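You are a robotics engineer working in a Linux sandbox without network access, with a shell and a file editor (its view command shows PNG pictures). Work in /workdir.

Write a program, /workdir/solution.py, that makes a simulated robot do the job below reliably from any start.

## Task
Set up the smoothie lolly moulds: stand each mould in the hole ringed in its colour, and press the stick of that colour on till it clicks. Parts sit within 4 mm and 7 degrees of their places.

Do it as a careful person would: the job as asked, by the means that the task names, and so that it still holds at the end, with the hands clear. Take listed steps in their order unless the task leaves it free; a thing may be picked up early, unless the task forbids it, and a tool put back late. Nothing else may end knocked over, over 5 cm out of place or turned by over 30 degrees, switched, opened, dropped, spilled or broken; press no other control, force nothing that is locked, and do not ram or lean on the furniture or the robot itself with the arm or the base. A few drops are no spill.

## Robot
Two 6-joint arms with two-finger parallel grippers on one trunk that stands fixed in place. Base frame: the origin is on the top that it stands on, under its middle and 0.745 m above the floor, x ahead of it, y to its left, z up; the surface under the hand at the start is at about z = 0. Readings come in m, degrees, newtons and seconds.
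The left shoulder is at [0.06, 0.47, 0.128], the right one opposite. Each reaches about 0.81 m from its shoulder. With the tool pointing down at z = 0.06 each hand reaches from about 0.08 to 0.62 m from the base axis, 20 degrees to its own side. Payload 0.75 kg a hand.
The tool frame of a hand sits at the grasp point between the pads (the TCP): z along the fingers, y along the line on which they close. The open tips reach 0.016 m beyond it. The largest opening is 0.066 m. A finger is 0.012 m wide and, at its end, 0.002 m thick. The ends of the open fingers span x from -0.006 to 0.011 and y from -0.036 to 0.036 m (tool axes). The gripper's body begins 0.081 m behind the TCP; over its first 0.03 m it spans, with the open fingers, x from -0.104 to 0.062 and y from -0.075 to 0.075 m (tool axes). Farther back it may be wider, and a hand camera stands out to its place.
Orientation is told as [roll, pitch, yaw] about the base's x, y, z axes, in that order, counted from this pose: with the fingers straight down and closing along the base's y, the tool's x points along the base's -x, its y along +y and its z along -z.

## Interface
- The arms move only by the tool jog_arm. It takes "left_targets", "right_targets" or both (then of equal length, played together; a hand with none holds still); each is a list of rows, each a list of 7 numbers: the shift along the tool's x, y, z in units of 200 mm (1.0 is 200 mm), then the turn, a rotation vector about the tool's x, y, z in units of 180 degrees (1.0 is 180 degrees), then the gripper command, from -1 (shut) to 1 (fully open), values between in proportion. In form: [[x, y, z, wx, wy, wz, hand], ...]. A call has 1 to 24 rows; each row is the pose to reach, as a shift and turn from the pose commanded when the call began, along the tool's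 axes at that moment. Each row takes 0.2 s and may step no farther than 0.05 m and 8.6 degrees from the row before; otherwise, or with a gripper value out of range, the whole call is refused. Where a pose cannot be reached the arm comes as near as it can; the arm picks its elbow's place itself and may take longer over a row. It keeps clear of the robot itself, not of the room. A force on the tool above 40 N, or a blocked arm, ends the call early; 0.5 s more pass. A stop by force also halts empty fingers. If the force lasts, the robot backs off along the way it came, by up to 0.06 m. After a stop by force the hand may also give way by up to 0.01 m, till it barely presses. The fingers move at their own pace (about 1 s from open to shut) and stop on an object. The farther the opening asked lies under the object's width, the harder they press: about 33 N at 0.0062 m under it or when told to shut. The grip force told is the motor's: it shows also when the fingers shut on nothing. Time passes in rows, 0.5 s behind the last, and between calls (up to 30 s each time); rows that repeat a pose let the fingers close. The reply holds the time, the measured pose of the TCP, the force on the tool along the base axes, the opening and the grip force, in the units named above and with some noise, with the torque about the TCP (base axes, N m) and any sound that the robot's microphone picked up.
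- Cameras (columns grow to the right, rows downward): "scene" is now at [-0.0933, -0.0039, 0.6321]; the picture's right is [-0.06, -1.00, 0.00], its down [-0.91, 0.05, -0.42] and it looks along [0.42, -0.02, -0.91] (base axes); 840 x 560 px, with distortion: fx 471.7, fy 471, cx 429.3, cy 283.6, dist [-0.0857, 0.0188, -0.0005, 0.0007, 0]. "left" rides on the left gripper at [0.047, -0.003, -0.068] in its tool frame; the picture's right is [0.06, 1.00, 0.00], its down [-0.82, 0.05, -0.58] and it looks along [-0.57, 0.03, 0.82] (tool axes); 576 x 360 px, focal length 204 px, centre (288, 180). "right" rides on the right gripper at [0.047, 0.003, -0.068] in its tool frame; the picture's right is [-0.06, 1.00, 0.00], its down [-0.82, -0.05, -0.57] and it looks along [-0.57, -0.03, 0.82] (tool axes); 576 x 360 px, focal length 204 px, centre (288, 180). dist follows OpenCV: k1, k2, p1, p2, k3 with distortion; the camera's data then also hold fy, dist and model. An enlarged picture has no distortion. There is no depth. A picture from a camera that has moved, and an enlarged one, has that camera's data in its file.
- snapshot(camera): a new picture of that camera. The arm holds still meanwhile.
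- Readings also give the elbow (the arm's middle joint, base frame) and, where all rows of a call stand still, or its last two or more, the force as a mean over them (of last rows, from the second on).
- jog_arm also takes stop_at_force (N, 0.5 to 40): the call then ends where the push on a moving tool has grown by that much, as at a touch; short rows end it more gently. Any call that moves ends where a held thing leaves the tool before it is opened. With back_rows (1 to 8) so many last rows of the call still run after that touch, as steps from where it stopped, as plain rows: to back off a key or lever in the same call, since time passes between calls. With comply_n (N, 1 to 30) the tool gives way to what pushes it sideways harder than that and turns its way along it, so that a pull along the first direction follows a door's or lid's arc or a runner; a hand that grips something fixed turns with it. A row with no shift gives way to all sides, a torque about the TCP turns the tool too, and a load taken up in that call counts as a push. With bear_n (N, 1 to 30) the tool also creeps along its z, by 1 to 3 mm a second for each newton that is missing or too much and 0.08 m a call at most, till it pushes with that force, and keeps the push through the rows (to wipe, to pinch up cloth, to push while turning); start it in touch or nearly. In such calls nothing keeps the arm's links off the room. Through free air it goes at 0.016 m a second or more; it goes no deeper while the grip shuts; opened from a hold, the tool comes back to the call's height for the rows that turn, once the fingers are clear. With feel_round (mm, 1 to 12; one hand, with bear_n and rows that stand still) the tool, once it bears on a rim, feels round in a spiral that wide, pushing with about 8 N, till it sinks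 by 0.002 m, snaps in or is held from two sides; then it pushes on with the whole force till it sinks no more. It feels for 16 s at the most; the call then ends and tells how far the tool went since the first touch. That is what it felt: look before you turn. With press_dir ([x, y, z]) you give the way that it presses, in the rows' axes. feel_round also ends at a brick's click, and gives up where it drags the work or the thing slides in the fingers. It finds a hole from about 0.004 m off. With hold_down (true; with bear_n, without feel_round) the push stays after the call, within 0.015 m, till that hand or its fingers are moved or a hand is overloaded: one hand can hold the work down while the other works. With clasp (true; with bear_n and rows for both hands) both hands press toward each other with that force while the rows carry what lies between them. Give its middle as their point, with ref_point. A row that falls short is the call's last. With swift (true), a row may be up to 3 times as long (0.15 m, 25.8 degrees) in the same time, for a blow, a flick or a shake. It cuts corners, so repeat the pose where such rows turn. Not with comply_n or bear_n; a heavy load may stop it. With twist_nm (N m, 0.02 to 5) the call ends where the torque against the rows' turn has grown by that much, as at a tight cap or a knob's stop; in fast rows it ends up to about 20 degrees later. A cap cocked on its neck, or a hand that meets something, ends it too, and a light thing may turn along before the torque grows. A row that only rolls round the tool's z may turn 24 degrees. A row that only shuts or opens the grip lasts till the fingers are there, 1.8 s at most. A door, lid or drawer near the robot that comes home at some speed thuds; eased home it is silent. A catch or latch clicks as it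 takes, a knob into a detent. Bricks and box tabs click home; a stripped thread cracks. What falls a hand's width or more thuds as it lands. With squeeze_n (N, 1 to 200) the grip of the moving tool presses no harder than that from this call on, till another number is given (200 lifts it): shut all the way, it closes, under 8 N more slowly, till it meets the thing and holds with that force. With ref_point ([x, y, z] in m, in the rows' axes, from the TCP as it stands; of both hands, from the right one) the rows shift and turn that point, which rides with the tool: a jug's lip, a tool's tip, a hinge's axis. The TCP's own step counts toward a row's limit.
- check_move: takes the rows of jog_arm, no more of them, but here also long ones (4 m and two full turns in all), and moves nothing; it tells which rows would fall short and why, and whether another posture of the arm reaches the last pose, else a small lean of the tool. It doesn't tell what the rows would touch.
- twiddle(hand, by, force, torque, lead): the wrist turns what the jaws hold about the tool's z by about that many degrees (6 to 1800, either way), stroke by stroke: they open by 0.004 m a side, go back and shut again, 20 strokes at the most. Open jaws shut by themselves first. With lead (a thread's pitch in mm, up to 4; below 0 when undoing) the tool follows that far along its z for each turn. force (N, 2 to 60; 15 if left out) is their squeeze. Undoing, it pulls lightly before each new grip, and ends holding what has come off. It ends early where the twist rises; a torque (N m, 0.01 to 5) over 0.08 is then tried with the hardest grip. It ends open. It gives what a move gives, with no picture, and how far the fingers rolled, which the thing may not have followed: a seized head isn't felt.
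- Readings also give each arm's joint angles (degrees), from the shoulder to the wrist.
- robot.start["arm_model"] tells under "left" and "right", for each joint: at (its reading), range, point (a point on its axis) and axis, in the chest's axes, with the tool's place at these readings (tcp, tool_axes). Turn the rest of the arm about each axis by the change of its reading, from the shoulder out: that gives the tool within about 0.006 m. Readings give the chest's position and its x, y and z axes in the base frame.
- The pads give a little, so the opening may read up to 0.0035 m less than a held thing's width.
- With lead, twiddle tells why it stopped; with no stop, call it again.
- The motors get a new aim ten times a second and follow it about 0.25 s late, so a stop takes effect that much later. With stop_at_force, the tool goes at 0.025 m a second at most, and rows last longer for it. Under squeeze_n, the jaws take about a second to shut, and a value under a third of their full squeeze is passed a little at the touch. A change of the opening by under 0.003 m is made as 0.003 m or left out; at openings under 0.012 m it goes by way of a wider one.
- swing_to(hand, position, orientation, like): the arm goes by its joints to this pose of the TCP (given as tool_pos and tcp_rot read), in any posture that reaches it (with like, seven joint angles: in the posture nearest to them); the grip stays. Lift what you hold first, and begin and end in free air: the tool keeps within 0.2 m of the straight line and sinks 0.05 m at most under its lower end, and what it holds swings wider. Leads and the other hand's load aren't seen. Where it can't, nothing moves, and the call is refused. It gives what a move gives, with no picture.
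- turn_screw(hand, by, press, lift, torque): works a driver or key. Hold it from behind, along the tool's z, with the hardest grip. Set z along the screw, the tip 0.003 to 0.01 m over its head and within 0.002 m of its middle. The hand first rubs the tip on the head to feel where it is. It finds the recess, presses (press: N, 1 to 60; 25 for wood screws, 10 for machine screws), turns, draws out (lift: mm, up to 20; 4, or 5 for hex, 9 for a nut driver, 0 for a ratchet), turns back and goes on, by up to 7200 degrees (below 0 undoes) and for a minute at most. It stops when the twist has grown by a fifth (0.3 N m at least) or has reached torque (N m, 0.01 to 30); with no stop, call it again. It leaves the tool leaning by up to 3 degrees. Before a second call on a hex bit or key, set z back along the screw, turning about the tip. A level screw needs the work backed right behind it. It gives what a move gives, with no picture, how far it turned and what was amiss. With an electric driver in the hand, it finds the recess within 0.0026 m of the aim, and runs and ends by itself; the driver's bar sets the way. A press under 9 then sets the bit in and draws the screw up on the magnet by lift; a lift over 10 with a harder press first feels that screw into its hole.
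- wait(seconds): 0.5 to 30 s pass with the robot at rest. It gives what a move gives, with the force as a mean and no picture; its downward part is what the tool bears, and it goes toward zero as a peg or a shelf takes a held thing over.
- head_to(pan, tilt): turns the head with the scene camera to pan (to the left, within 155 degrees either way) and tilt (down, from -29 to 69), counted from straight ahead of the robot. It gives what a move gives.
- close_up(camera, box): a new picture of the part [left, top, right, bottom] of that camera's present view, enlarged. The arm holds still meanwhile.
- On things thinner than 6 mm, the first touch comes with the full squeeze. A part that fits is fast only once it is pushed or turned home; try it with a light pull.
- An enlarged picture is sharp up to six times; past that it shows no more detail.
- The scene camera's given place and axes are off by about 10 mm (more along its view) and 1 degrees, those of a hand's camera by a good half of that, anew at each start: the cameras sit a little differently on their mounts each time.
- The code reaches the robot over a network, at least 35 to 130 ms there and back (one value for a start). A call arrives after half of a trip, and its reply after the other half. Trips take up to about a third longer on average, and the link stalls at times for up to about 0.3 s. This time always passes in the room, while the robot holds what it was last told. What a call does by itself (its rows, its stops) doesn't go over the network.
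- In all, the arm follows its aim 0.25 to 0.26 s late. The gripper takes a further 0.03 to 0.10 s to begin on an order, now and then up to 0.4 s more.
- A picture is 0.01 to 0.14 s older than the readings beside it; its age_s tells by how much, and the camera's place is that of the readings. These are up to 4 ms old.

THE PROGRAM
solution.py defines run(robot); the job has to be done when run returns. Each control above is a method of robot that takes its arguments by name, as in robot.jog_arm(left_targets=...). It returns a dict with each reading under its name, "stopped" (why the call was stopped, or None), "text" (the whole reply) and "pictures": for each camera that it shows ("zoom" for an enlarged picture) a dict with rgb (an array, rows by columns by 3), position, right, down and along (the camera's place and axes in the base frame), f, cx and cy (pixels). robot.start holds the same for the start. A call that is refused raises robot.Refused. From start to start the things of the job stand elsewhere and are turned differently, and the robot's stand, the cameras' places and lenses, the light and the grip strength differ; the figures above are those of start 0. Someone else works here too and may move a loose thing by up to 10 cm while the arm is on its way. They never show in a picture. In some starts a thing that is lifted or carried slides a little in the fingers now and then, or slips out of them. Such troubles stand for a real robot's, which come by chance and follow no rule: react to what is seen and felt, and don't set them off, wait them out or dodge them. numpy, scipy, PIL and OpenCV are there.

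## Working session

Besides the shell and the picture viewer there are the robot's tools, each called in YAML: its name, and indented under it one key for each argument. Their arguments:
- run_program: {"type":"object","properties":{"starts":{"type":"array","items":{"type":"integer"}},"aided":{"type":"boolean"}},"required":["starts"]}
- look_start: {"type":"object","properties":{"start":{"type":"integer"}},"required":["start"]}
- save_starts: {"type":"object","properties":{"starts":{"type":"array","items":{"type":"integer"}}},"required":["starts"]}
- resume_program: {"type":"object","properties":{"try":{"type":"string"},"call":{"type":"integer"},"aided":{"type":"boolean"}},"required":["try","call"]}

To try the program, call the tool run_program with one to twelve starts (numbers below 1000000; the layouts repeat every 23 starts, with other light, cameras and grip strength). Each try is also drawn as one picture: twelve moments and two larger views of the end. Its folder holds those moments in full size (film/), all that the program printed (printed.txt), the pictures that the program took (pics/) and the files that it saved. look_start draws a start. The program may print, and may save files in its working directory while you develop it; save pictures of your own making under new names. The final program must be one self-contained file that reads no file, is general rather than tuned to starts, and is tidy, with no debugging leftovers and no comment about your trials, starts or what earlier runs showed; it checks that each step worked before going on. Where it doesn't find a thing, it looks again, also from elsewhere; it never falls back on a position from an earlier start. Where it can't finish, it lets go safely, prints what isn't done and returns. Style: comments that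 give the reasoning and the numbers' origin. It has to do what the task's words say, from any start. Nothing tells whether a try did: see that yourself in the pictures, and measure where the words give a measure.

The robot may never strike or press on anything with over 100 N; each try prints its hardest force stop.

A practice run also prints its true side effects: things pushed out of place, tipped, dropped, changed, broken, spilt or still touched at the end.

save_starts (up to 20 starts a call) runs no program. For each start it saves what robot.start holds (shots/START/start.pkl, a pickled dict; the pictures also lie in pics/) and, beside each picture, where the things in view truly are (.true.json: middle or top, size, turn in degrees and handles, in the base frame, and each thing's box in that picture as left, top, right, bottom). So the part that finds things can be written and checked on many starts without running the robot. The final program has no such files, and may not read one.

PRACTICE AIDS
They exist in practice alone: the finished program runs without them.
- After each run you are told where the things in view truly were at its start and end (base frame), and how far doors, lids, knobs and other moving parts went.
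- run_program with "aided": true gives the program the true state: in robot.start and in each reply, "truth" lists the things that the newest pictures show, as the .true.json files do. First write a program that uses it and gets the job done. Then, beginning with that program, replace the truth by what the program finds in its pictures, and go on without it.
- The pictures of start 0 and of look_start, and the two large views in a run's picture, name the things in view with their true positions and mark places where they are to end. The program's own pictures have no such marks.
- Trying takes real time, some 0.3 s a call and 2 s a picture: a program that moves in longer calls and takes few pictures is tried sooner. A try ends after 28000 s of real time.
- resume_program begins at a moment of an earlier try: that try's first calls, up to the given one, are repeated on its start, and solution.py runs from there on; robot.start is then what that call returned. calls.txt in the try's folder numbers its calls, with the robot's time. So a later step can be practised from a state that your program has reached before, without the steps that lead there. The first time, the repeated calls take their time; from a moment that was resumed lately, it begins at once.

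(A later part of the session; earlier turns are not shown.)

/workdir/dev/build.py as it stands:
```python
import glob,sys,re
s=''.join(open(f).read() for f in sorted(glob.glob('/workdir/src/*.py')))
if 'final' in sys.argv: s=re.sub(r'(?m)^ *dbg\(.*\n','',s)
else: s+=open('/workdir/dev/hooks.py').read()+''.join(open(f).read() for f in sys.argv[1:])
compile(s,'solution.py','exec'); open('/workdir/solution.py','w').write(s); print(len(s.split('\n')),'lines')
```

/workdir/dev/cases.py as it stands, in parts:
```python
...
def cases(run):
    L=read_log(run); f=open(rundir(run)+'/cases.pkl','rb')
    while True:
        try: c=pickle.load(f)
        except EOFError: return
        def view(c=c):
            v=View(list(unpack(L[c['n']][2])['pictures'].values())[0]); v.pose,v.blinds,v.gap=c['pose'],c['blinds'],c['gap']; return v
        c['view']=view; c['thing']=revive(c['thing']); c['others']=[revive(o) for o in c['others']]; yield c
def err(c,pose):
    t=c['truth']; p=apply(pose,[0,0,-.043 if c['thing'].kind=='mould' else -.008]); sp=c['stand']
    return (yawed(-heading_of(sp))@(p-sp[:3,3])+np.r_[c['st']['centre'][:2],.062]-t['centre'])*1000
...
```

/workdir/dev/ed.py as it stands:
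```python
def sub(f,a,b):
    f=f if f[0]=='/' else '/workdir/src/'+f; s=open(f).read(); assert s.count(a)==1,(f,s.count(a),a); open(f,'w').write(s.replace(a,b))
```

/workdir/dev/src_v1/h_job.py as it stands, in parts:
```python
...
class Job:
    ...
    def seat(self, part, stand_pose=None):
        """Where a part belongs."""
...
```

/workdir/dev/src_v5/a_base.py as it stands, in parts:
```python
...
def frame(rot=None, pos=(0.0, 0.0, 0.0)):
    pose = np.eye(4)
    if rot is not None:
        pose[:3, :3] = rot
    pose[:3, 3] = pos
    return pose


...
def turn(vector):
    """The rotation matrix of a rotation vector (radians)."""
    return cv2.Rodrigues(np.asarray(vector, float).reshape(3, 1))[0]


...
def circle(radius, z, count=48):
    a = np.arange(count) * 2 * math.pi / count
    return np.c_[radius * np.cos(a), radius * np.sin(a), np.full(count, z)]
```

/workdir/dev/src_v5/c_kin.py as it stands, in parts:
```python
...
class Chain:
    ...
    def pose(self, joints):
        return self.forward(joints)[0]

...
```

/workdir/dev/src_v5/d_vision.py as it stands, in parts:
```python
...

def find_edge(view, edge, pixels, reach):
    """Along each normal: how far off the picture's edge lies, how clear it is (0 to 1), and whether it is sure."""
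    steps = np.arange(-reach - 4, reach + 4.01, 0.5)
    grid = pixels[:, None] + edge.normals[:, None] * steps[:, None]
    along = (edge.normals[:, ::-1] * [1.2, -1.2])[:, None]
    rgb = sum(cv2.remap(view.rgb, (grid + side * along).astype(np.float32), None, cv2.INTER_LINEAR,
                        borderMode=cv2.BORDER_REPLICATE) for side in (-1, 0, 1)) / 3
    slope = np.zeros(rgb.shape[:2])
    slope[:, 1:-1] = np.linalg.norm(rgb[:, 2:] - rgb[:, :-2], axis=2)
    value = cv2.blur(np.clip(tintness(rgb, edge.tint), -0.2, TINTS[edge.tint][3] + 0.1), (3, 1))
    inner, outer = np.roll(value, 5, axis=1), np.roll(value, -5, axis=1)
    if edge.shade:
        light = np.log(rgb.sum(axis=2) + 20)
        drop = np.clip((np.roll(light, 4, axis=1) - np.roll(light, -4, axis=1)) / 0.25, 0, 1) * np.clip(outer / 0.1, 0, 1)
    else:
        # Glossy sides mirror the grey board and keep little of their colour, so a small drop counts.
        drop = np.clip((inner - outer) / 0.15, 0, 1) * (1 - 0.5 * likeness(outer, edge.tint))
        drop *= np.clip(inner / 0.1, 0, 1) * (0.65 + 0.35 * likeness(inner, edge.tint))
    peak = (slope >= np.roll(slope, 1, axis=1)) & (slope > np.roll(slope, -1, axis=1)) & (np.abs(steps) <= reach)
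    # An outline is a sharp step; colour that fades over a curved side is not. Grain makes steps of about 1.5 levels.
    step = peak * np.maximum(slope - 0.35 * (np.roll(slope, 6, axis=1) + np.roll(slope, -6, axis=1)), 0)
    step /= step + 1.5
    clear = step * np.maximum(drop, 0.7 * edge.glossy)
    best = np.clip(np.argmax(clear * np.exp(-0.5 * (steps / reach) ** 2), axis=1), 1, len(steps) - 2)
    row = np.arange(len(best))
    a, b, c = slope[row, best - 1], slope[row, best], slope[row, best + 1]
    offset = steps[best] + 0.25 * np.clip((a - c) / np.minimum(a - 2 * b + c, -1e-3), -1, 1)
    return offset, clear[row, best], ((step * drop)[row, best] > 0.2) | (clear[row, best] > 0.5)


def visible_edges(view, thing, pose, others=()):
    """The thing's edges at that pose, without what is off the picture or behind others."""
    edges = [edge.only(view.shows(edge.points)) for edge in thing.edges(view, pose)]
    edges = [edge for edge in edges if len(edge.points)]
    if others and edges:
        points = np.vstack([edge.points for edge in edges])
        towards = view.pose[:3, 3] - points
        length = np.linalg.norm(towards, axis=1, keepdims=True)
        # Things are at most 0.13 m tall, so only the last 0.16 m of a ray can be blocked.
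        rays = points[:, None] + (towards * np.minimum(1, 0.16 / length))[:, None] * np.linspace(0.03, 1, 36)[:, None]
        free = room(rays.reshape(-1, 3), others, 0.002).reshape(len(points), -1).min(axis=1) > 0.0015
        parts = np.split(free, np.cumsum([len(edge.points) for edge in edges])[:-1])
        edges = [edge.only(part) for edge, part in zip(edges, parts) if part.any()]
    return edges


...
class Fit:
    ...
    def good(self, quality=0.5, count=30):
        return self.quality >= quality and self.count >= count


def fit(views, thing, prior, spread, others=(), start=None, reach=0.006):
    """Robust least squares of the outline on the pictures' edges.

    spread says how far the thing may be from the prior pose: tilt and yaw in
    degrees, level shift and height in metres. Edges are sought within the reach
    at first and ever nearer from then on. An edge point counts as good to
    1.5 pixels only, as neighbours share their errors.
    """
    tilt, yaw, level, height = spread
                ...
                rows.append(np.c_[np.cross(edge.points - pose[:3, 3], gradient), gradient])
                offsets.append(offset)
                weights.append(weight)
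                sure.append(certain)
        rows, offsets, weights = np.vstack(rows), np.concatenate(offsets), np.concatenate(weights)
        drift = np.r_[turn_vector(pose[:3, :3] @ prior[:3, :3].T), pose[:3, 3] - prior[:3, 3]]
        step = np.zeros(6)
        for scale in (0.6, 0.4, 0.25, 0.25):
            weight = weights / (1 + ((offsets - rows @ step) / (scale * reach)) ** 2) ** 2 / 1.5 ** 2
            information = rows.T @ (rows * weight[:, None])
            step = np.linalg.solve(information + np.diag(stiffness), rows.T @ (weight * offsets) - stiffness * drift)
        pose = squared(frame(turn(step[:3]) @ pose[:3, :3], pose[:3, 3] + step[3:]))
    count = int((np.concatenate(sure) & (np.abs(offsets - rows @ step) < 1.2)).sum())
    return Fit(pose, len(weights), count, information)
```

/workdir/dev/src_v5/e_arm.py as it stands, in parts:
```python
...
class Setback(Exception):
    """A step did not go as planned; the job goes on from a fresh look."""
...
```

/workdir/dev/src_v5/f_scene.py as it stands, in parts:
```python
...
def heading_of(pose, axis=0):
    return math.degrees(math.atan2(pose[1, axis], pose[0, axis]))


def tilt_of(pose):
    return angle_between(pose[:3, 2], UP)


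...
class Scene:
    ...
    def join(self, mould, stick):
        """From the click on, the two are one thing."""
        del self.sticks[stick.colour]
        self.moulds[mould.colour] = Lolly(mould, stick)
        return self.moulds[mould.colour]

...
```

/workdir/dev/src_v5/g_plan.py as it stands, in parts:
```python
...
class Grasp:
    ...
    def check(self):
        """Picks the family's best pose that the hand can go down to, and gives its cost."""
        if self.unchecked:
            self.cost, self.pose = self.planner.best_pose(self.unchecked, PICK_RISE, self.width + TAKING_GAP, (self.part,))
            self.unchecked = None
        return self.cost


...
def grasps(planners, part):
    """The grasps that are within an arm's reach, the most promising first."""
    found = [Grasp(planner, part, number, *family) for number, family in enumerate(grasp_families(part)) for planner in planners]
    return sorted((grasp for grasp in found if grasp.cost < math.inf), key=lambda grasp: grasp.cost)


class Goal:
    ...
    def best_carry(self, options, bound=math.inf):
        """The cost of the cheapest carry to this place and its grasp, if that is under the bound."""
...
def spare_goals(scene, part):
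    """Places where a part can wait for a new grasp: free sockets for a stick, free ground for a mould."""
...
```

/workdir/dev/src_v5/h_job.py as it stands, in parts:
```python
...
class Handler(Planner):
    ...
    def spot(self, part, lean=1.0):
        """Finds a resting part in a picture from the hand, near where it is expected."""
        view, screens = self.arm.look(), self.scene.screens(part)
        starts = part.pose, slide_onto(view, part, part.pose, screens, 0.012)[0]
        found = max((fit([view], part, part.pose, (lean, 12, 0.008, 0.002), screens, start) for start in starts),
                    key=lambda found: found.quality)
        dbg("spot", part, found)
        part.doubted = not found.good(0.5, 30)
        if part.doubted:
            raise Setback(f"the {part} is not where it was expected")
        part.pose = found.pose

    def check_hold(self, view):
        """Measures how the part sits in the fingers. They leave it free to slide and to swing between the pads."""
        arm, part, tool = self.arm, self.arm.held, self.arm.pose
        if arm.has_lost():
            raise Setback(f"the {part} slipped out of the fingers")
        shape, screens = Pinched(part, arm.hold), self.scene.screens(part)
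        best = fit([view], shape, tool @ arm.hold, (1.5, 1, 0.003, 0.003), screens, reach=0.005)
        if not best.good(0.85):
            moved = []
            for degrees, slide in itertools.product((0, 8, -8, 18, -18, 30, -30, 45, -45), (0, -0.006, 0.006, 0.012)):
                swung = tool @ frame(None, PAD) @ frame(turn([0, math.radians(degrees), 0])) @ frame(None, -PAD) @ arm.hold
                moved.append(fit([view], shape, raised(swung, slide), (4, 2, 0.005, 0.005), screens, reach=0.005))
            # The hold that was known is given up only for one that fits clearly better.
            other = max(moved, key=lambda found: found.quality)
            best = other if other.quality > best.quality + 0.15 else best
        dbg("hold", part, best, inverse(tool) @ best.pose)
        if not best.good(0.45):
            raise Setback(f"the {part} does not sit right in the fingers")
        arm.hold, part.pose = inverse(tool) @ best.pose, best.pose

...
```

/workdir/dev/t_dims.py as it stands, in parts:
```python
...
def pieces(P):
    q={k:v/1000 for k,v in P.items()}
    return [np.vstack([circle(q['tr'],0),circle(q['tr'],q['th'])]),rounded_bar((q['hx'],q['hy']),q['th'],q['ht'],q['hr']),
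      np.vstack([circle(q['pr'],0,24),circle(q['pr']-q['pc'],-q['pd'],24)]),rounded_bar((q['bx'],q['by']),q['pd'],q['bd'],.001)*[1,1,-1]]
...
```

```bash
cd /workdir/dev; grep -h "^TRAY_RADIUS" src_v*/b_things.py; python3 - <<'E'
import json,glob
t=json.load(open(glob.glob('/workdir/shots/1000/pics/*scene.true.json')[0]))
t=t if isinstance(t,list) else t[[k for k in t if isinstance(t[k],list)][0]]
for x in t:
    if 'red' in x['name']: print(x)
E
cat > t_rad.py <<'E'
from cases import *
import load
res={}
for run in ['27_2000','27_2003','27_2006','27_2008','27_2011']:
    C=[c for c in cases(run) if getattr(c['thing'],'kind','')=='stick' and c['tag'] in('spot','hold','locate')]
    for c in C[::2]:
        v=c['view']()
        for r,h in ((0.0245,0.0031),(0.0242,0.0031),(0.024,0.0031),(0.0237,0.0031),(0.024,0.0025),(0.024,0.004)):
            c['thing'].pieces[0]=np.vstack([circle(r,0),circle(r,h)])
            f=fit([v],c['thing'],c['prior'],c['spread'],c['others'],start=c['found'],reach=0.004)
            res.setdefault((c['tag'],r,h),[]).append((f.quality,(f.pose-c['prior'])[2,3]*1000))
for k,v in sorted(res.items()): v=np.array(v); print(k,len(v),f'q mean {v[:,0].mean():.3f} min {v[:,0].min():.2f}  dz {v[:,1].mean():.2f}')
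E
python3 t_rad.py
```

```text
TRAY_RADIUS, TRAY_HEIGHT = 0.0245, 0.0035
TRAY_RADIUS, TRAY_HEIGHT = 0.0245, 0.0035
TRAY_RADIUS, TRAY_HEIGHT = 0.0245, 0.0035
TRAY_RADIUS, TRAY_HEIGHT = 0.0245, 0.0035
TRAY_RADIUS, TRAY_HEIGHT = 0.0245, 0.0031
{'name': 'red lolly mould', 'centre': [0.383, -0.113, 0.055], 'size': [0.042, 0.042, 0.086], 'yaw': 6.0, 'tilt': 0, 'foot_top_z': [0.012, 0.098], 'box': [456, 226, 481, 266]}
{'name': 'red lolly stick', 'centre': [0.296, -0.385, 0.076], 'size': [0.049, 0.049, 0.106], 'yaw': -102.0, 'tilt': 0, 'foot_top_z': [0.023, 0.129], 'box': [621, 247, 652, 277]}
('hold', 0.0237, 0.0031) 48 q mean 0.694 min 0.46  dz 1.40
('hold', 0.024, 0.0025) 48 q mean 0.712 min 0.54  dz 1.19
('hold', 0.024, 0.0031) 48 q mean 0.729 min 0.55  dz 1.23
('hold', 0.024, 0.004) 48 q mean 0.772 min 0.59  dz 0.84
('hold', 0.0242, 0.0031) 48 q mean 0.763 min 0.57  dz 0.95
('hold', 0.0245, 0.0031) 48 q mean 0.779 min 0.58  dz 0.36
('locate', 0.0237, 0.0031) 15 q mean 0.725 min 0.63  dz 0.22
('locate', 0.024, 0.0025) 15 q mean 0.736 min 0.57  dz 0.09
('locate', 0.024, 0.0031) 15 q mean 0.696 min 0.58  dz 0.14
('locate', 0.024, 0.004) 15 q mean 0.731 min 0.57  dz 0.28
('locate', 0.0242, 0.0031) 15 q mean 0.787 min 0.66  dz 0.43
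('locate', 0.0245, 0.0031) 15 q mean 0.937 min 0.86  dz 0.07
('spot', 0.0237, 0.0031) 31 q mean 0.900 min 0.76  dz 1.18
('spot', 0.024, 0.0025) 31 q mean 0.905 min 0.76  dz 0.76
('spot', 0.024, 0.0031) 31 q mean 0.901 min 0.77  dz 0.38
('spot', 0.024, 0.004) 31 q mean 0.879 min 0.76  dz 0.04
('spot', 0.0242, 0.0031) 31 q mean 0.892 min 0.77  dz 0.09
('spot', 0.0245, 0.0031) 31 q mean 0.833 min 0.59  dz -0.33
```

```bash
cd /workdir/dev; cat > t_gamma.py <<'E'
from cases import *
import load,inspect
src=open('/workdir/src/d_vision.py').read()
fe=src[src.index('def find_edge'):src.index('def visible_edges')]
ft=src[src.index('def fit('):]
def variant(g,floor):
    s=fe
    if g: s=s.replace("    slope[:, 1:-1] = np.linalg.norm(rgb[:, 2:] - rgb[:, :-2], axis=2)\n",
      f"    lin = rgb ** {g}; lin /= {g} * (rgb.mean(axis=(1,2),keepdims=True)+5) ** ({g}-1)\n    slope[:, 1:-1] = np.linalg.norm(lin[:, 2:] - lin[:, :-2], axis=2)\n")
    exec(s,load.__dict__)
    exec(ft.replace('(scale * reach)',f'max(scale * reach, {floor})'),load.__dict__)
res={}
for run in sys.argv[1:]:
    C=[c for c in cases(run) if c['tag'] in('spot','hold','locate','goal','confirm')]
    for c in C[::2]:
        v=c['view'](); th=c['thing']
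        if c['tag']=='hold' and th.kind=='mould': continue
        for g,floor in ((0,0),(1.5,0),(2.2,0),(0,1.0),(0,1.5),(1.5,1.0)):
            variant(g,floor)
            f=load.fit([v],th,c['prior'],c['spread'],c['others'],start=c['found'],reach=0.004)
            e=err(c,f.pose) if c['truth'] and hasattr(th,'kind') else np.zeros(3)
            if f.sought>30: res.setdefault((c['tag'],getattr(th,'kind','stand'),g,floor),[]).append((f.quality,*e))
for k,v in sorted(res.items()): v=np.array(v); print(k,len(v),f'q mean {v[:,0].mean():.3f} min {v[:,0].min():.2f}  err xy {np.hypot(v[:,1],v[:,2]).mean():.2f} z {v[:,3].mean():.2f}')
E
python3 t_gamma.py 27_2006 27_2011 27_2003 27_2000 > /tmp/g1.txt & python3 t_gamma.py 25_101 25_1068 17_76 17_82 > /tmp/g2.txt; wait; paste /tmp/g1.txt /tmp/g2.txt | sed 's/  err xy 0.00 z 0.00//' | cut -c1-170
```

```text
('confirm', 'lolly', 0, 0) 13 q mean 0.936 min 0.86	('confirm', 'lolly', 0, 0) 12 q mean 0.894 min 0.62  err xy 0.90 z -0.64
('confirm', 'lolly', 0, 1.0) 13 q mean 0.939 min 0.89	('confirm', 'lolly', 0, 1.0) 12 q mean 0.898 min 0.62  err xy 0.85 z -0.59
('confirm', 'lolly', 0, 1.5) 13 q mean 0.944 min 0.89	('confirm', 'lolly', 0, 1.5) 12 q mean 0.907 min 0.69  err xy 0.78 z -0.61
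('confirm', 'lolly', 1.5, 0) 13 q mean 0.921 min 0.84	('confirm', 'lolly', 1.5, 0) 12 q mean 0.888 min 0.63  err xy 0.87 z -0.52
('confirm', 'lolly', 1.5, 1.0) 13 q mean 0.924 min 0.84	('confirm', 'lolly', 1.5, 1.0) 12 q mean 0.891 min 0.62  err xy 0.80 z -0.42
('confirm', 'lolly', 2.2, 0) 13 q mean 0.900 min 0.84	('confirm', 'lolly', 2.2, 0) 12 q mean 0.879 min 0.64  err xy 0.87 z -0.46
('confirm', 'mould', 0, 0) 4 q mean 0.947 min 0.89	('confirm', 'mould', 0, 0) 3 q mean 0.766 min 0.40  err xy 2.38 z 2.85
('confirm', 'mould', 0, 1.0) 4 q mean 0.962 min 0.93	('confirm', 'mould', 0, 1.0) 3 q mean 0.784 min 0.45  err xy 3.27 z 3.78
('confirm', 'mould', 0, 1.5) 4 q mean 0.960 min 0.92	('confirm', 'mould', 0, 1.5) 3 q mean 0.800 min 0.48  err xy 3.47 z 4.01
('confirm', 'mould', 1.5, 0) 4 q mean 0.959 min 0.93	('confirm', 'mould', 1.5, 0) 3 q mean 0.770 min 0.42  err xy 2.01 z 2.48
('confirm', 'mould', 1.5, 1.0) 4 q mean 0.965 min 0.95	('confirm', 'mould', 1.5, 1.0) 3 q mean 0.782 min 0.44  err xy 2.20 z 2.74
('confirm', 'mould', 2.2, 0) 4 q mean 0.956 min 0.92	('confirm', 'mould', 2.2, 0) 3 q mean 0.782 min 0.43  err xy 2.08 z 2.49
('confirm', 'stick', 0, 0) 4 q mean 0.948 min 0.91	('confirm', 'stick', 0, 0) 3 q mean 0.941 min 0.93  err xy 0.41 z -0.69
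('confirm', 'stick', 0, 1.0) 4 q mean 0.947 min 0.91	('confirm', 'stick', 0, 1.0) 3 q mean 0.937 min 0.92  err xy 0.37 z -0.64
('confirm', 'stick', 0, 1.5) 4 q mean 0.951 min 0.91	('confirm', 'stick', 0, 1.5) 3 q mean 0.939 min 0.93  err xy 0.39 z -0.68
('confirm', 'stick', 1.5, 0) 4 q mean 0.955 min 0.93	('confirm', 'stick', 1.5, 0) 3 q mean 0.949 min 0.94  err xy 0.42 z -0.67
('confirm', 'stick', 1.5, 1.0) 4 q mean 0.956 min 0.93	('confirm', 'stick', 1.5, 1.0) 3 q mean 0.948 min 0.94  err xy 0.39 z -0.64
('confirm', 'stick', 2.2, 0) 4 q mean 0.938 min 0.91	('confirm', 'stick', 2.2, 0) 3 q mean 0.941 min 0.92  err xy 0.48 z -0.69
('goal', 'mould', 0, 0) 14 q mean 0.934 min 0.85	('goal', 'mould', 0, 0) 4 q mean 0.960 min 0.93  err xy 0.51 z 0.17
('goal', 'mould', 0, 1.0) 14 q mean 0.931 min 0.84	('goal', 'mould', 0, 1.0) 4 q mean 0.960 min 0.92  err xy 0.52 z 0.15
('goal', 'mould', 0, 1.5) 14 q mean 0.936 min 0.85	('goal', 'mould', 0, 1.5) 4 q mean 0.960 min 0.93  err xy 0.54 z 0.16
('goal', 'mould', 1.5, 0) 14 q mean 0.941 min 0.85	('goal', 'mould', 1.5, 0) 4 q mean 0.968 min 0.93  err xy 0.55 z 0.29
('goal', 'mould', 1.5, 1.0) 14 q mean 0.943 min 0.85	('goal', 'mould', 1.5, 1.0) 4 q mean 0.968 min 0.93  err xy 0.56 z 0.30
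('goal', 'mould', 2.2, 0) 14 q mean 0.938 min 0.85	('goal', 'mould', 2.2, 0) 4 q mean 0.971 min 0.93  err xy 0.62 z 0.50
('goal', 'stand', 0, 0) 27 q mean 0.969 min 0.75	('goal', 'stand', 0, 0) 22 q mean 0.992 min 0.89  err xy 0.00 z 0.00
('goal', 'stand', 0, 1.0) 27 q mean 0.968 min 0.75	('goal', 'stand', 0, 1.0) 22 q mean 0.992 min 0.89  err xy 0.00 z 0.00
('goal', 'stand', 0, 1.5) 27 q mean 0.968 min 0.75	('goal', 'stand', 0, 1.5) 22 q mean 0.992 min 0.89  err xy 0.00 z 0.00
('goal', 'stand', 1.5, 0) 27 q mean 0.967 min 0.73	('goal', 'stand', 1.5, 0) 22 q mean 0.992 min 0.89  err xy 0.00 z 0.00
('goal', 'stand', 1.5, 1.0) 27 q mean 0.968 min 0.73	('goal', 'stand', 1.5, 1.0) 22 q mean 0.992 min 0.89  err xy 0.00 z 0.00
('goal', 'stand', 2.2, 0) 27 q mean 0.967 min 0.74	('goal', 'stand', 2.2, 0) 22 q mean 0.991 min 0.88  err xy 0.00 z 0.00
('hold', 'stick', 0, 0) 40 q mean 0.754 min 0.55	('hold', 'stick', 0, 0) 42 q mean 0.755 min 0.53  err xy 0.62 z -0.07
('hold', 'stick', 0, 1.0) 40 q mean 0.761 min 0.57	('hold', 'stick', 0, 1.0) 42 q mean 0.761 min 0.52  err xy 0.61 z -0.05
('hold', 'stick', 0, 1.5) 40 q mean 0.769 min 0.61	('hold', 'stick', 0, 1.5) 42 q mean 0.762 min 0.52  err xy 0.60 z -0.05
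('hold', 'stick', 1.5, 0) 40 q mean 0.755 min 0.57	('hold', 'stick', 1.5, 0) 42 q mean 0.751 min 0.51  err xy 0.64 z 0.03
('hold', 'stick', 1.5, 1.0) 40 q mean 0.757 min 0.56	('hold', 'stick', 1.5, 1.0) 42 q mean 0.757 min 0.50  err xy 0.63 z 0.04
('hold', 'stick', 2.2, 0) 40 q mean 0.750 min 0.58	('hold', 'stick', 2.2, 0) 42 q mean 0.743 min 0.52  err xy 0.68 z 0.13
('locate', 'mould', 0, 0) 13 q mean 0.904 min 0.81	('locate', 'mould', 0, 0) 15 q mean 0.886 min 0.66  err xy 0.56 z 0.14
('locate', 'mould', 0, 1.0) 13 q mean 0.914 min 0.81	('locate', 'mould', 0, 1.0) 15 q mean 0.899 min 0.66  err xy 0.83 z 0.36
('locate', 'mould', 0, 1.5) 13 q mean 0.925 min 0.85	('locate', 'mould', 0, 1.5) 15 q mean 0.913 min 0.65  err xy 0.96 z 0.51
('locate', 'mould', 1.5, 0) 13 q mean 0.893 min 0.82	('locate', 'mould', 1.5, 0) 15 q mean 0.881 min 0.67  err xy 0.55 z 0.11
('locate', 'mould', 1.5, 1.0) 13 q mean 0.914 min 0.84	('locate', 'mould', 1.5, 1.0) 15 q mean 0.892 min 0.65  err xy 0.71 z 0.32
('locate', 'mould', 2.2, 0) 13 q mean 0.893 min 0.76	('locate', 'mould', 2.2, 0) 15 q mean 0.888 min 0.66  err xy 0.54 z 0.04
('locate', 'stick', 0, 0) 12 q mean 0.945 min 0.91	('locate', 'stick', 0, 0) 12 q mean 0.933 min 0.84  err xy 0.13 z -0.32
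('locate', 'stick', 0, 1.0) 12 q mean 0.949 min 0.91	('locate', 'stick', 0, 1.0) 12 q mean 0.930 min 0.78  err xy 0.17 z -0.34
('locate', 'stick', 0, 1.5) 12 q mean 0.951 min 0.91	('locate', 'stick', 0, 1.5) 12 q mean 0.938 min 0.79  err xy 0.22 z -0.45
('locate', 'stick', 1.5, 0) 12 q mean 0.942 min 0.89	('locate', 'stick', 1.5, 0) 12 q mean 0.938 min 0.86  err xy 0.14 z -0.28
('locate', 'stick', 1.5, 1.0) 12 q mean 0.942 min 0.88	('locate', 'stick', 1.5, 1.0) 12 q mean 0.935 min 0.82  err xy 0.16 z -0.30
('locate', 'stick', 2.2, 0) 12 q mean 0.927 min 0.84	('locate', 'stick', 2.2, 0) 12 q mean 0.929 min 0.87  err xy 0.17 z -0.26
('spot', 'lolly', 0, 0) 15 q mean 0.886 min 0.82	('spot', 'lolly', 0, 0) 18 q mean 0.896 min 0.76  err xy 0.64 z -0.81
('spot', 'lolly', 0, 1.0) 15 q mean 0.906 min 0.82	('spot', 'lolly', 0, 1.0) 18 q mean 0.905 min 0.77  err xy 0.69 z -0.85
('spot', 'lolly', 0, 1.5) 15 q mean 0.907 min 0.85	('spot', 'lolly', 0, 1.5) 18 q mean 0.905 min 0.77  err xy 0.70 z -0.85
('spot', 'lolly', 1.5, 0) 15 q mean 0.908 min 0.83	('spot', 'lolly', 1.5, 0) 18 q mean 0.907 min 0.76  err xy 0.67 z -0.46
('spot', 'lolly', 1.5, 1.0) 15 q mean 0.909 min 0.85	('spot', 'lolly', 1.5, 1.0) 18 q mean 0.915 min 0.77  err xy 0.69 z -0.41
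('spot', 'lolly', 2.2, 0) 15 q mean 0.928 min 0.87	('spot', 'lolly', 2.2, 0) 18 q mean 0.909 min 0.76  err xy 0.74 z -0.21
('spot', 'mould', 0, 0) 37 q mean 0.954 min 0.83	('spot', 'mould', 0, 0) 41 q mean 0.949 min 0.81  err xy 0.72 z 0.44
('spot', 'mould', 0, 1.0) 37 q mean 0.960 min 0.85	('spot', 'mould', 0, 1.0) 41 q mean 0.951 min 0.83  err xy 0.73 z 0.46
('spot', 'mould', 0, 1.5) 37 q mean 0.962 min 0.85	('spot', 'mould', 0, 1.5) 41 q mean 0.953 min 0.85  err xy 0.77 z 0.43
('spot', 'mould', 1.5, 0) 37 q mean 0.955 min 0.81	('spot', 'mould', 1.5, 0) 41 q mean 0.949 min 0.83  err xy 0.69 z 0.64
('spot', 'mould', 1.5, 1.0) 37 q mean 0.957 min 0.81	('spot', 'mould', 1.5, 1.0) 41 q mean 0.953 min 0.83  err xy 0.69 z 0.64
('spot', 'mould', 2.2, 0) 37 q mean 0.951 min 0.81	('spot', 'mould', 2.2, 0) 41 q mean 0.948 min 0.83  err xy 0.70 z 0.81
('spot', 'stick', 0, 0) 26 q mean 0.846 min 0.59	('spot', 'stick', 0, 0) 24 q mean 0.846 min 0.68  err xy 0.68 z -0.90
('spot', 'stick', 0, 1.0) 26 q mean 0.875 min 0.71	('spot', 'stick', 0, 1.0) 24 q mean 0.887 min 0.77  err xy 0.65 z -1.12
('spot', 'stick', 0, 1.5) 26 q mean 0.900 min 0.74	('spot', 'stick', 0, 1.5) 24 q mean 0.902 min 0.78  err xy 0.63 z -1.19
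('spot', 'stick', 1.5, 0) 26 q mean 0.878 min 0.69	('spot', 'stick', 1.5, 0) 24 q mean 0.877 min 0.70  err xy 0.74 z -0.73
('spot', 'stick', 1.5, 1.0) 26 q mean 0.901 min 0.74	('spot', 'stick', 1.5, 1.0) 24 q mean 0.902 min 0.81  err xy 0.71 z -0.79
('spot', 'stick', 2.2, 0) 26 q mean 0.899 min 0.71	('spot', 'stick', 2.2, 0) 24 q mean 0.885 min 0.73  err xy 0.80 z -0.50
```

```bash
cd /workdir/dev; python3 - <<'E'
from ed import sub
sub('d_vision.py','''            weight = weights / (1 + ((offsets - rows @ step) / (scale * reach)) ** 2) ** 2 / 1.5 ** 2''','''            weight = weights / (1 + ((offsets - rows @ step) / max(scale * reach, 1)) ** 2) ** 2 / 1.5 ** 2''')
sub('h_job.py','''        part.doubted = not found.good(0.5, 30)
''','''        part.doubted = not found.good(0.5, 30) and not found.good(0.85, 15)  # a leaning hand sees just its near end
''')
sub('h_job.py','''        if not best.good(0.45):
            raise Setback(f"the {part} does not sit''','''        if not best.good(0.4):  # a stick loses up to half its outline against a mould of the same colour
            raise Setback(f"the {part} does not sit''')
E
cat > t_open.py <<'E'
from t_tumble import *
import random
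for run in sys.argv[1:]:
    run,n,sc,part,v,c,t=list(cases(run))[-1]; j=sc.job
    for s in list(sc.sticks.values()):
        if s is not part and s.pose is not None and tilt_of(s.pose)<10: s.pose=seat(sc,s).pose; sc.join(sc.moulds[s.colour],s)
    part.pose=frame(turn([0,math.radians(109),0]),(0.3,0.3,0.03))
    G=[g for g in spare_goals(sc,part) if tilt_of(g.pose)>45]; print(run,part,len(G),'stand',sc.stand.pose[:3,3])
    random.Random(1).shuffle(G)
    for g in G[:40]:
        part.pose=g.pose; t0=time.time()
        opts=sorted((x for x in grasps(j.handlers,part) if x.check()<math.inf),key=lambda x:x.cost)
        d=seat(sc,part).best_carry(opts)[0]
        so=min([s.best_carry(opts[:12])[0] for s in spare_goals(sc,part) if tilt_of(s.pose)<45]+[math.inf])
        print(np.round(g.pose[:2,3],2),round(heading_of(g.pose,2)),len(opts),f'direct {d:.1f} socket {so:.1f} {time.time()-t0:.1f}s')
E
python3 t_open.py 26_1012 > /tmp/o1.txt & python3 t_open.py 26_1026 > /tmp/o2.txt; wait; paste /tmp/o1.txt /tmp/o2.txt
```

```text
26_1012 orange stick 128 stand [0.2 0.  0.1]	26_1026 orange stick 120 stand [ 0.2 -0.   0.1]
[0.  0.1] -90 0 direct inf socket inf 0.1s	[0.4 0.5] -45 24 direct inf socket inf 0.3s
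[0.3 0.2] -90 2 direct inf socket inf 0.2s	[0.3 0.4] 45 24 direct inf socket inf 0.3s
[0.3 0.4] -45 24 direct 10.2 socket 4.2 0.4s	[ 0.  -0.2] 180 0 direct inf socket inf 0.1s
[0.2 0.2] 180 9 direct inf socket inf 0.2s	[0.3 0.5] 90 24 direct inf socket inf 0.3s
[0.3 0.5] -45 24 direct 8.9 socket 4.2 0.4s	[0.3 0.2] 180 21 direct inf socket inf 0.3s
[0.4 0.5] 45 24 direct 9.1 socket 4.2 0.4s	[0.2 0.2] 45 22 direct inf socket inf 0.3s
[0.3 0.6] 180 20 direct 13.1 socket 10.5 0.4s	[ 0.  -0.2] 180 0 direct inf socket inf 0.1s
[ 0.1 -0.2] 45 0 direct inf socket inf 0.1s	[0.3 0.4] -45 24 direct inf socket inf 0.3s
[ 0.  -0.2] 180 0 direct inf socket inf 0.1s	[0.2 0.2] -90 1 direct inf socket inf 0.1s
[0.3 0.2] 135 11 direct inf socket inf 0.2s	[0.  0.2] 90 1 direct inf socket inf 0.1s
[0.3 0.6] 135 20 direct 8.6 socket 5.0 0.4s	[0.  0.2] -90 0 direct inf socket inf 0.1s
[0.3 0.5] 180 12 direct inf socket inf 0.3s	[0.3 0.5] -45 24 direct inf socket inf 0.3s
[0.3 0.5] -90 23 direct 8.1 socket 4.5 0.4s	[ 0.  -0.2] -90 0 direct inf socket inf 0.1s
[0.4 0.6] 90 23 direct 8.0 socket 4.4 0.4s	[0.3 0.4] -90 22 direct inf socket inf 0.3s
[0.3 0.6] -45 24 direct 8.0 socket 4.3 0.4s	[0.4 0.5] 90 24 direct inf socket inf 0.3s
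[0.3 0.6] 0 24 direct 11.4 socket 4.1 0.4s	[0.3 0.2] -45 8 direct inf socket inf 0.2s
[0.2 0.2] -90 2 direct inf socket inf 0.2s	[0.3 0.4] 45 24 direct inf socket inf 0.3s
[0.4 0.6] 180 24 direct 13.0 socket 8.9 0.4s	[0.2 0.2] 180 12 direct inf socket inf 0.2s
[ 0.  -0.2] -45 1 direct inf socket inf 0.1s	[0.3 0.5] -90 23 direct inf socket inf 0.3s
[ 0.1 -0.2] 0 1 direct inf socket inf 0.1s	[0.  0.2] 45 7 direct inf socket inf 0.2s
[ 0.1 -0.2] -135 1 direct inf socket inf 0.1s	[0.3 0.4] 90 23 direct inf socket inf 0.3s
[0.3 0.2] 45 27 direct 8.1 socket 4.6 0.4s	[0.3 0.5] 180 16 direct inf socket inf 0.2s
[ 0.  -0.2] 180 0 direct inf socket inf 0.1s	[0.4 0.4] 0 24 direct inf socket inf 0.3s
[0.3 0.5] -45 24 direct 8.7 socket 4.2 0.4s	[0.3 0.5] -135 22 direct inf socket inf 0.3s
[0.4 0.4] 45 24 direct 8.1 socket 4.3 0.4s	[0.2 0.2] -45 3 direct inf socket inf 0.1s
[0.3 0.2] -135 6 direct inf socket inf 0.2s	[0.2 0.2] 180 1 direct inf socket inf 0.1s
[0.4 0.4] -90 22 direct 8.0 socket 4.5 0.4s	[0.4 0.5] 45 24 direct inf socket inf 0.3s
[0.3 0.6] -90 19 direct 8.3 socket 4.8 0.4s	[0.2 0.2] 90 25 direct inf socket 6.0 0.3s
[ 0.1 -0.2] -90 0 direct inf socket inf 0.1s	[ 0.1 -0.2] 0 1 direct inf socket inf 0.1s
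[0.  0.1] 45 7 direct 9.8 socket 11.1 0.2s	[0.2 0.2] 45 19 direct inf socket inf 0.3s
[0.2 0.2] -45 6 direct inf socket inf 0.2s	[0.  0.2] 0 13 direct inf socket inf 0.3s
[0.3 0.2] 180 19 direct 16.5 socket 8.1 0.4s	[ 0.  -0.2] -90 0 direct inf socket inf 0.1s
[0.4 0.5] 0 14 direct inf socket 4.2 0.3s	[0.3 0.4] 180 14 direct inf socket inf 0.2s
[0.3 0.5] 90 24 direct 8.1 socket 4.5 0.4s	[ 0.  -0.2] -135 0 direct inf socket inf 0.1s
[0.3 0.2] 90 26 direct 8.8 socket 5.4 0.4s	[0.2 0.2] 135 10 direct inf socket inf 0.2s
[0.4 0.4] 135 24 direct 10.1 socket 6.1 0.4s	[0.3 0.4] 90 22 direct inf socket inf 0.3s
[0.2 0.2] 45 22 direct 8.1 socket 4.7 0.4s	[-0.   0.2] 135 0 direct inf socket inf 0.1s
[0.  0.1] 90 1 direct inf socket inf 0.1s	[0.4 0.5] 0 14 direct inf socket inf 0.2s
[ 0.  -0.2] -90 1 direct inf socket inf 0.1s	[0.2 0.2] 135 18 direct inf socket inf 0.2s
[0.3 0.2] 135 11 direct inf socket inf 0.2s	[0.4 0.5] 0 24 direct inf socket inf 0.3s
```

```bash
cd /workdir; python3 dev/build.py; df -h /workdir | tail -1; du -sh runs
```

```text
2138 lines
/dev/vda        252G  9.8G   72G  12% /
7.6G	runs
```

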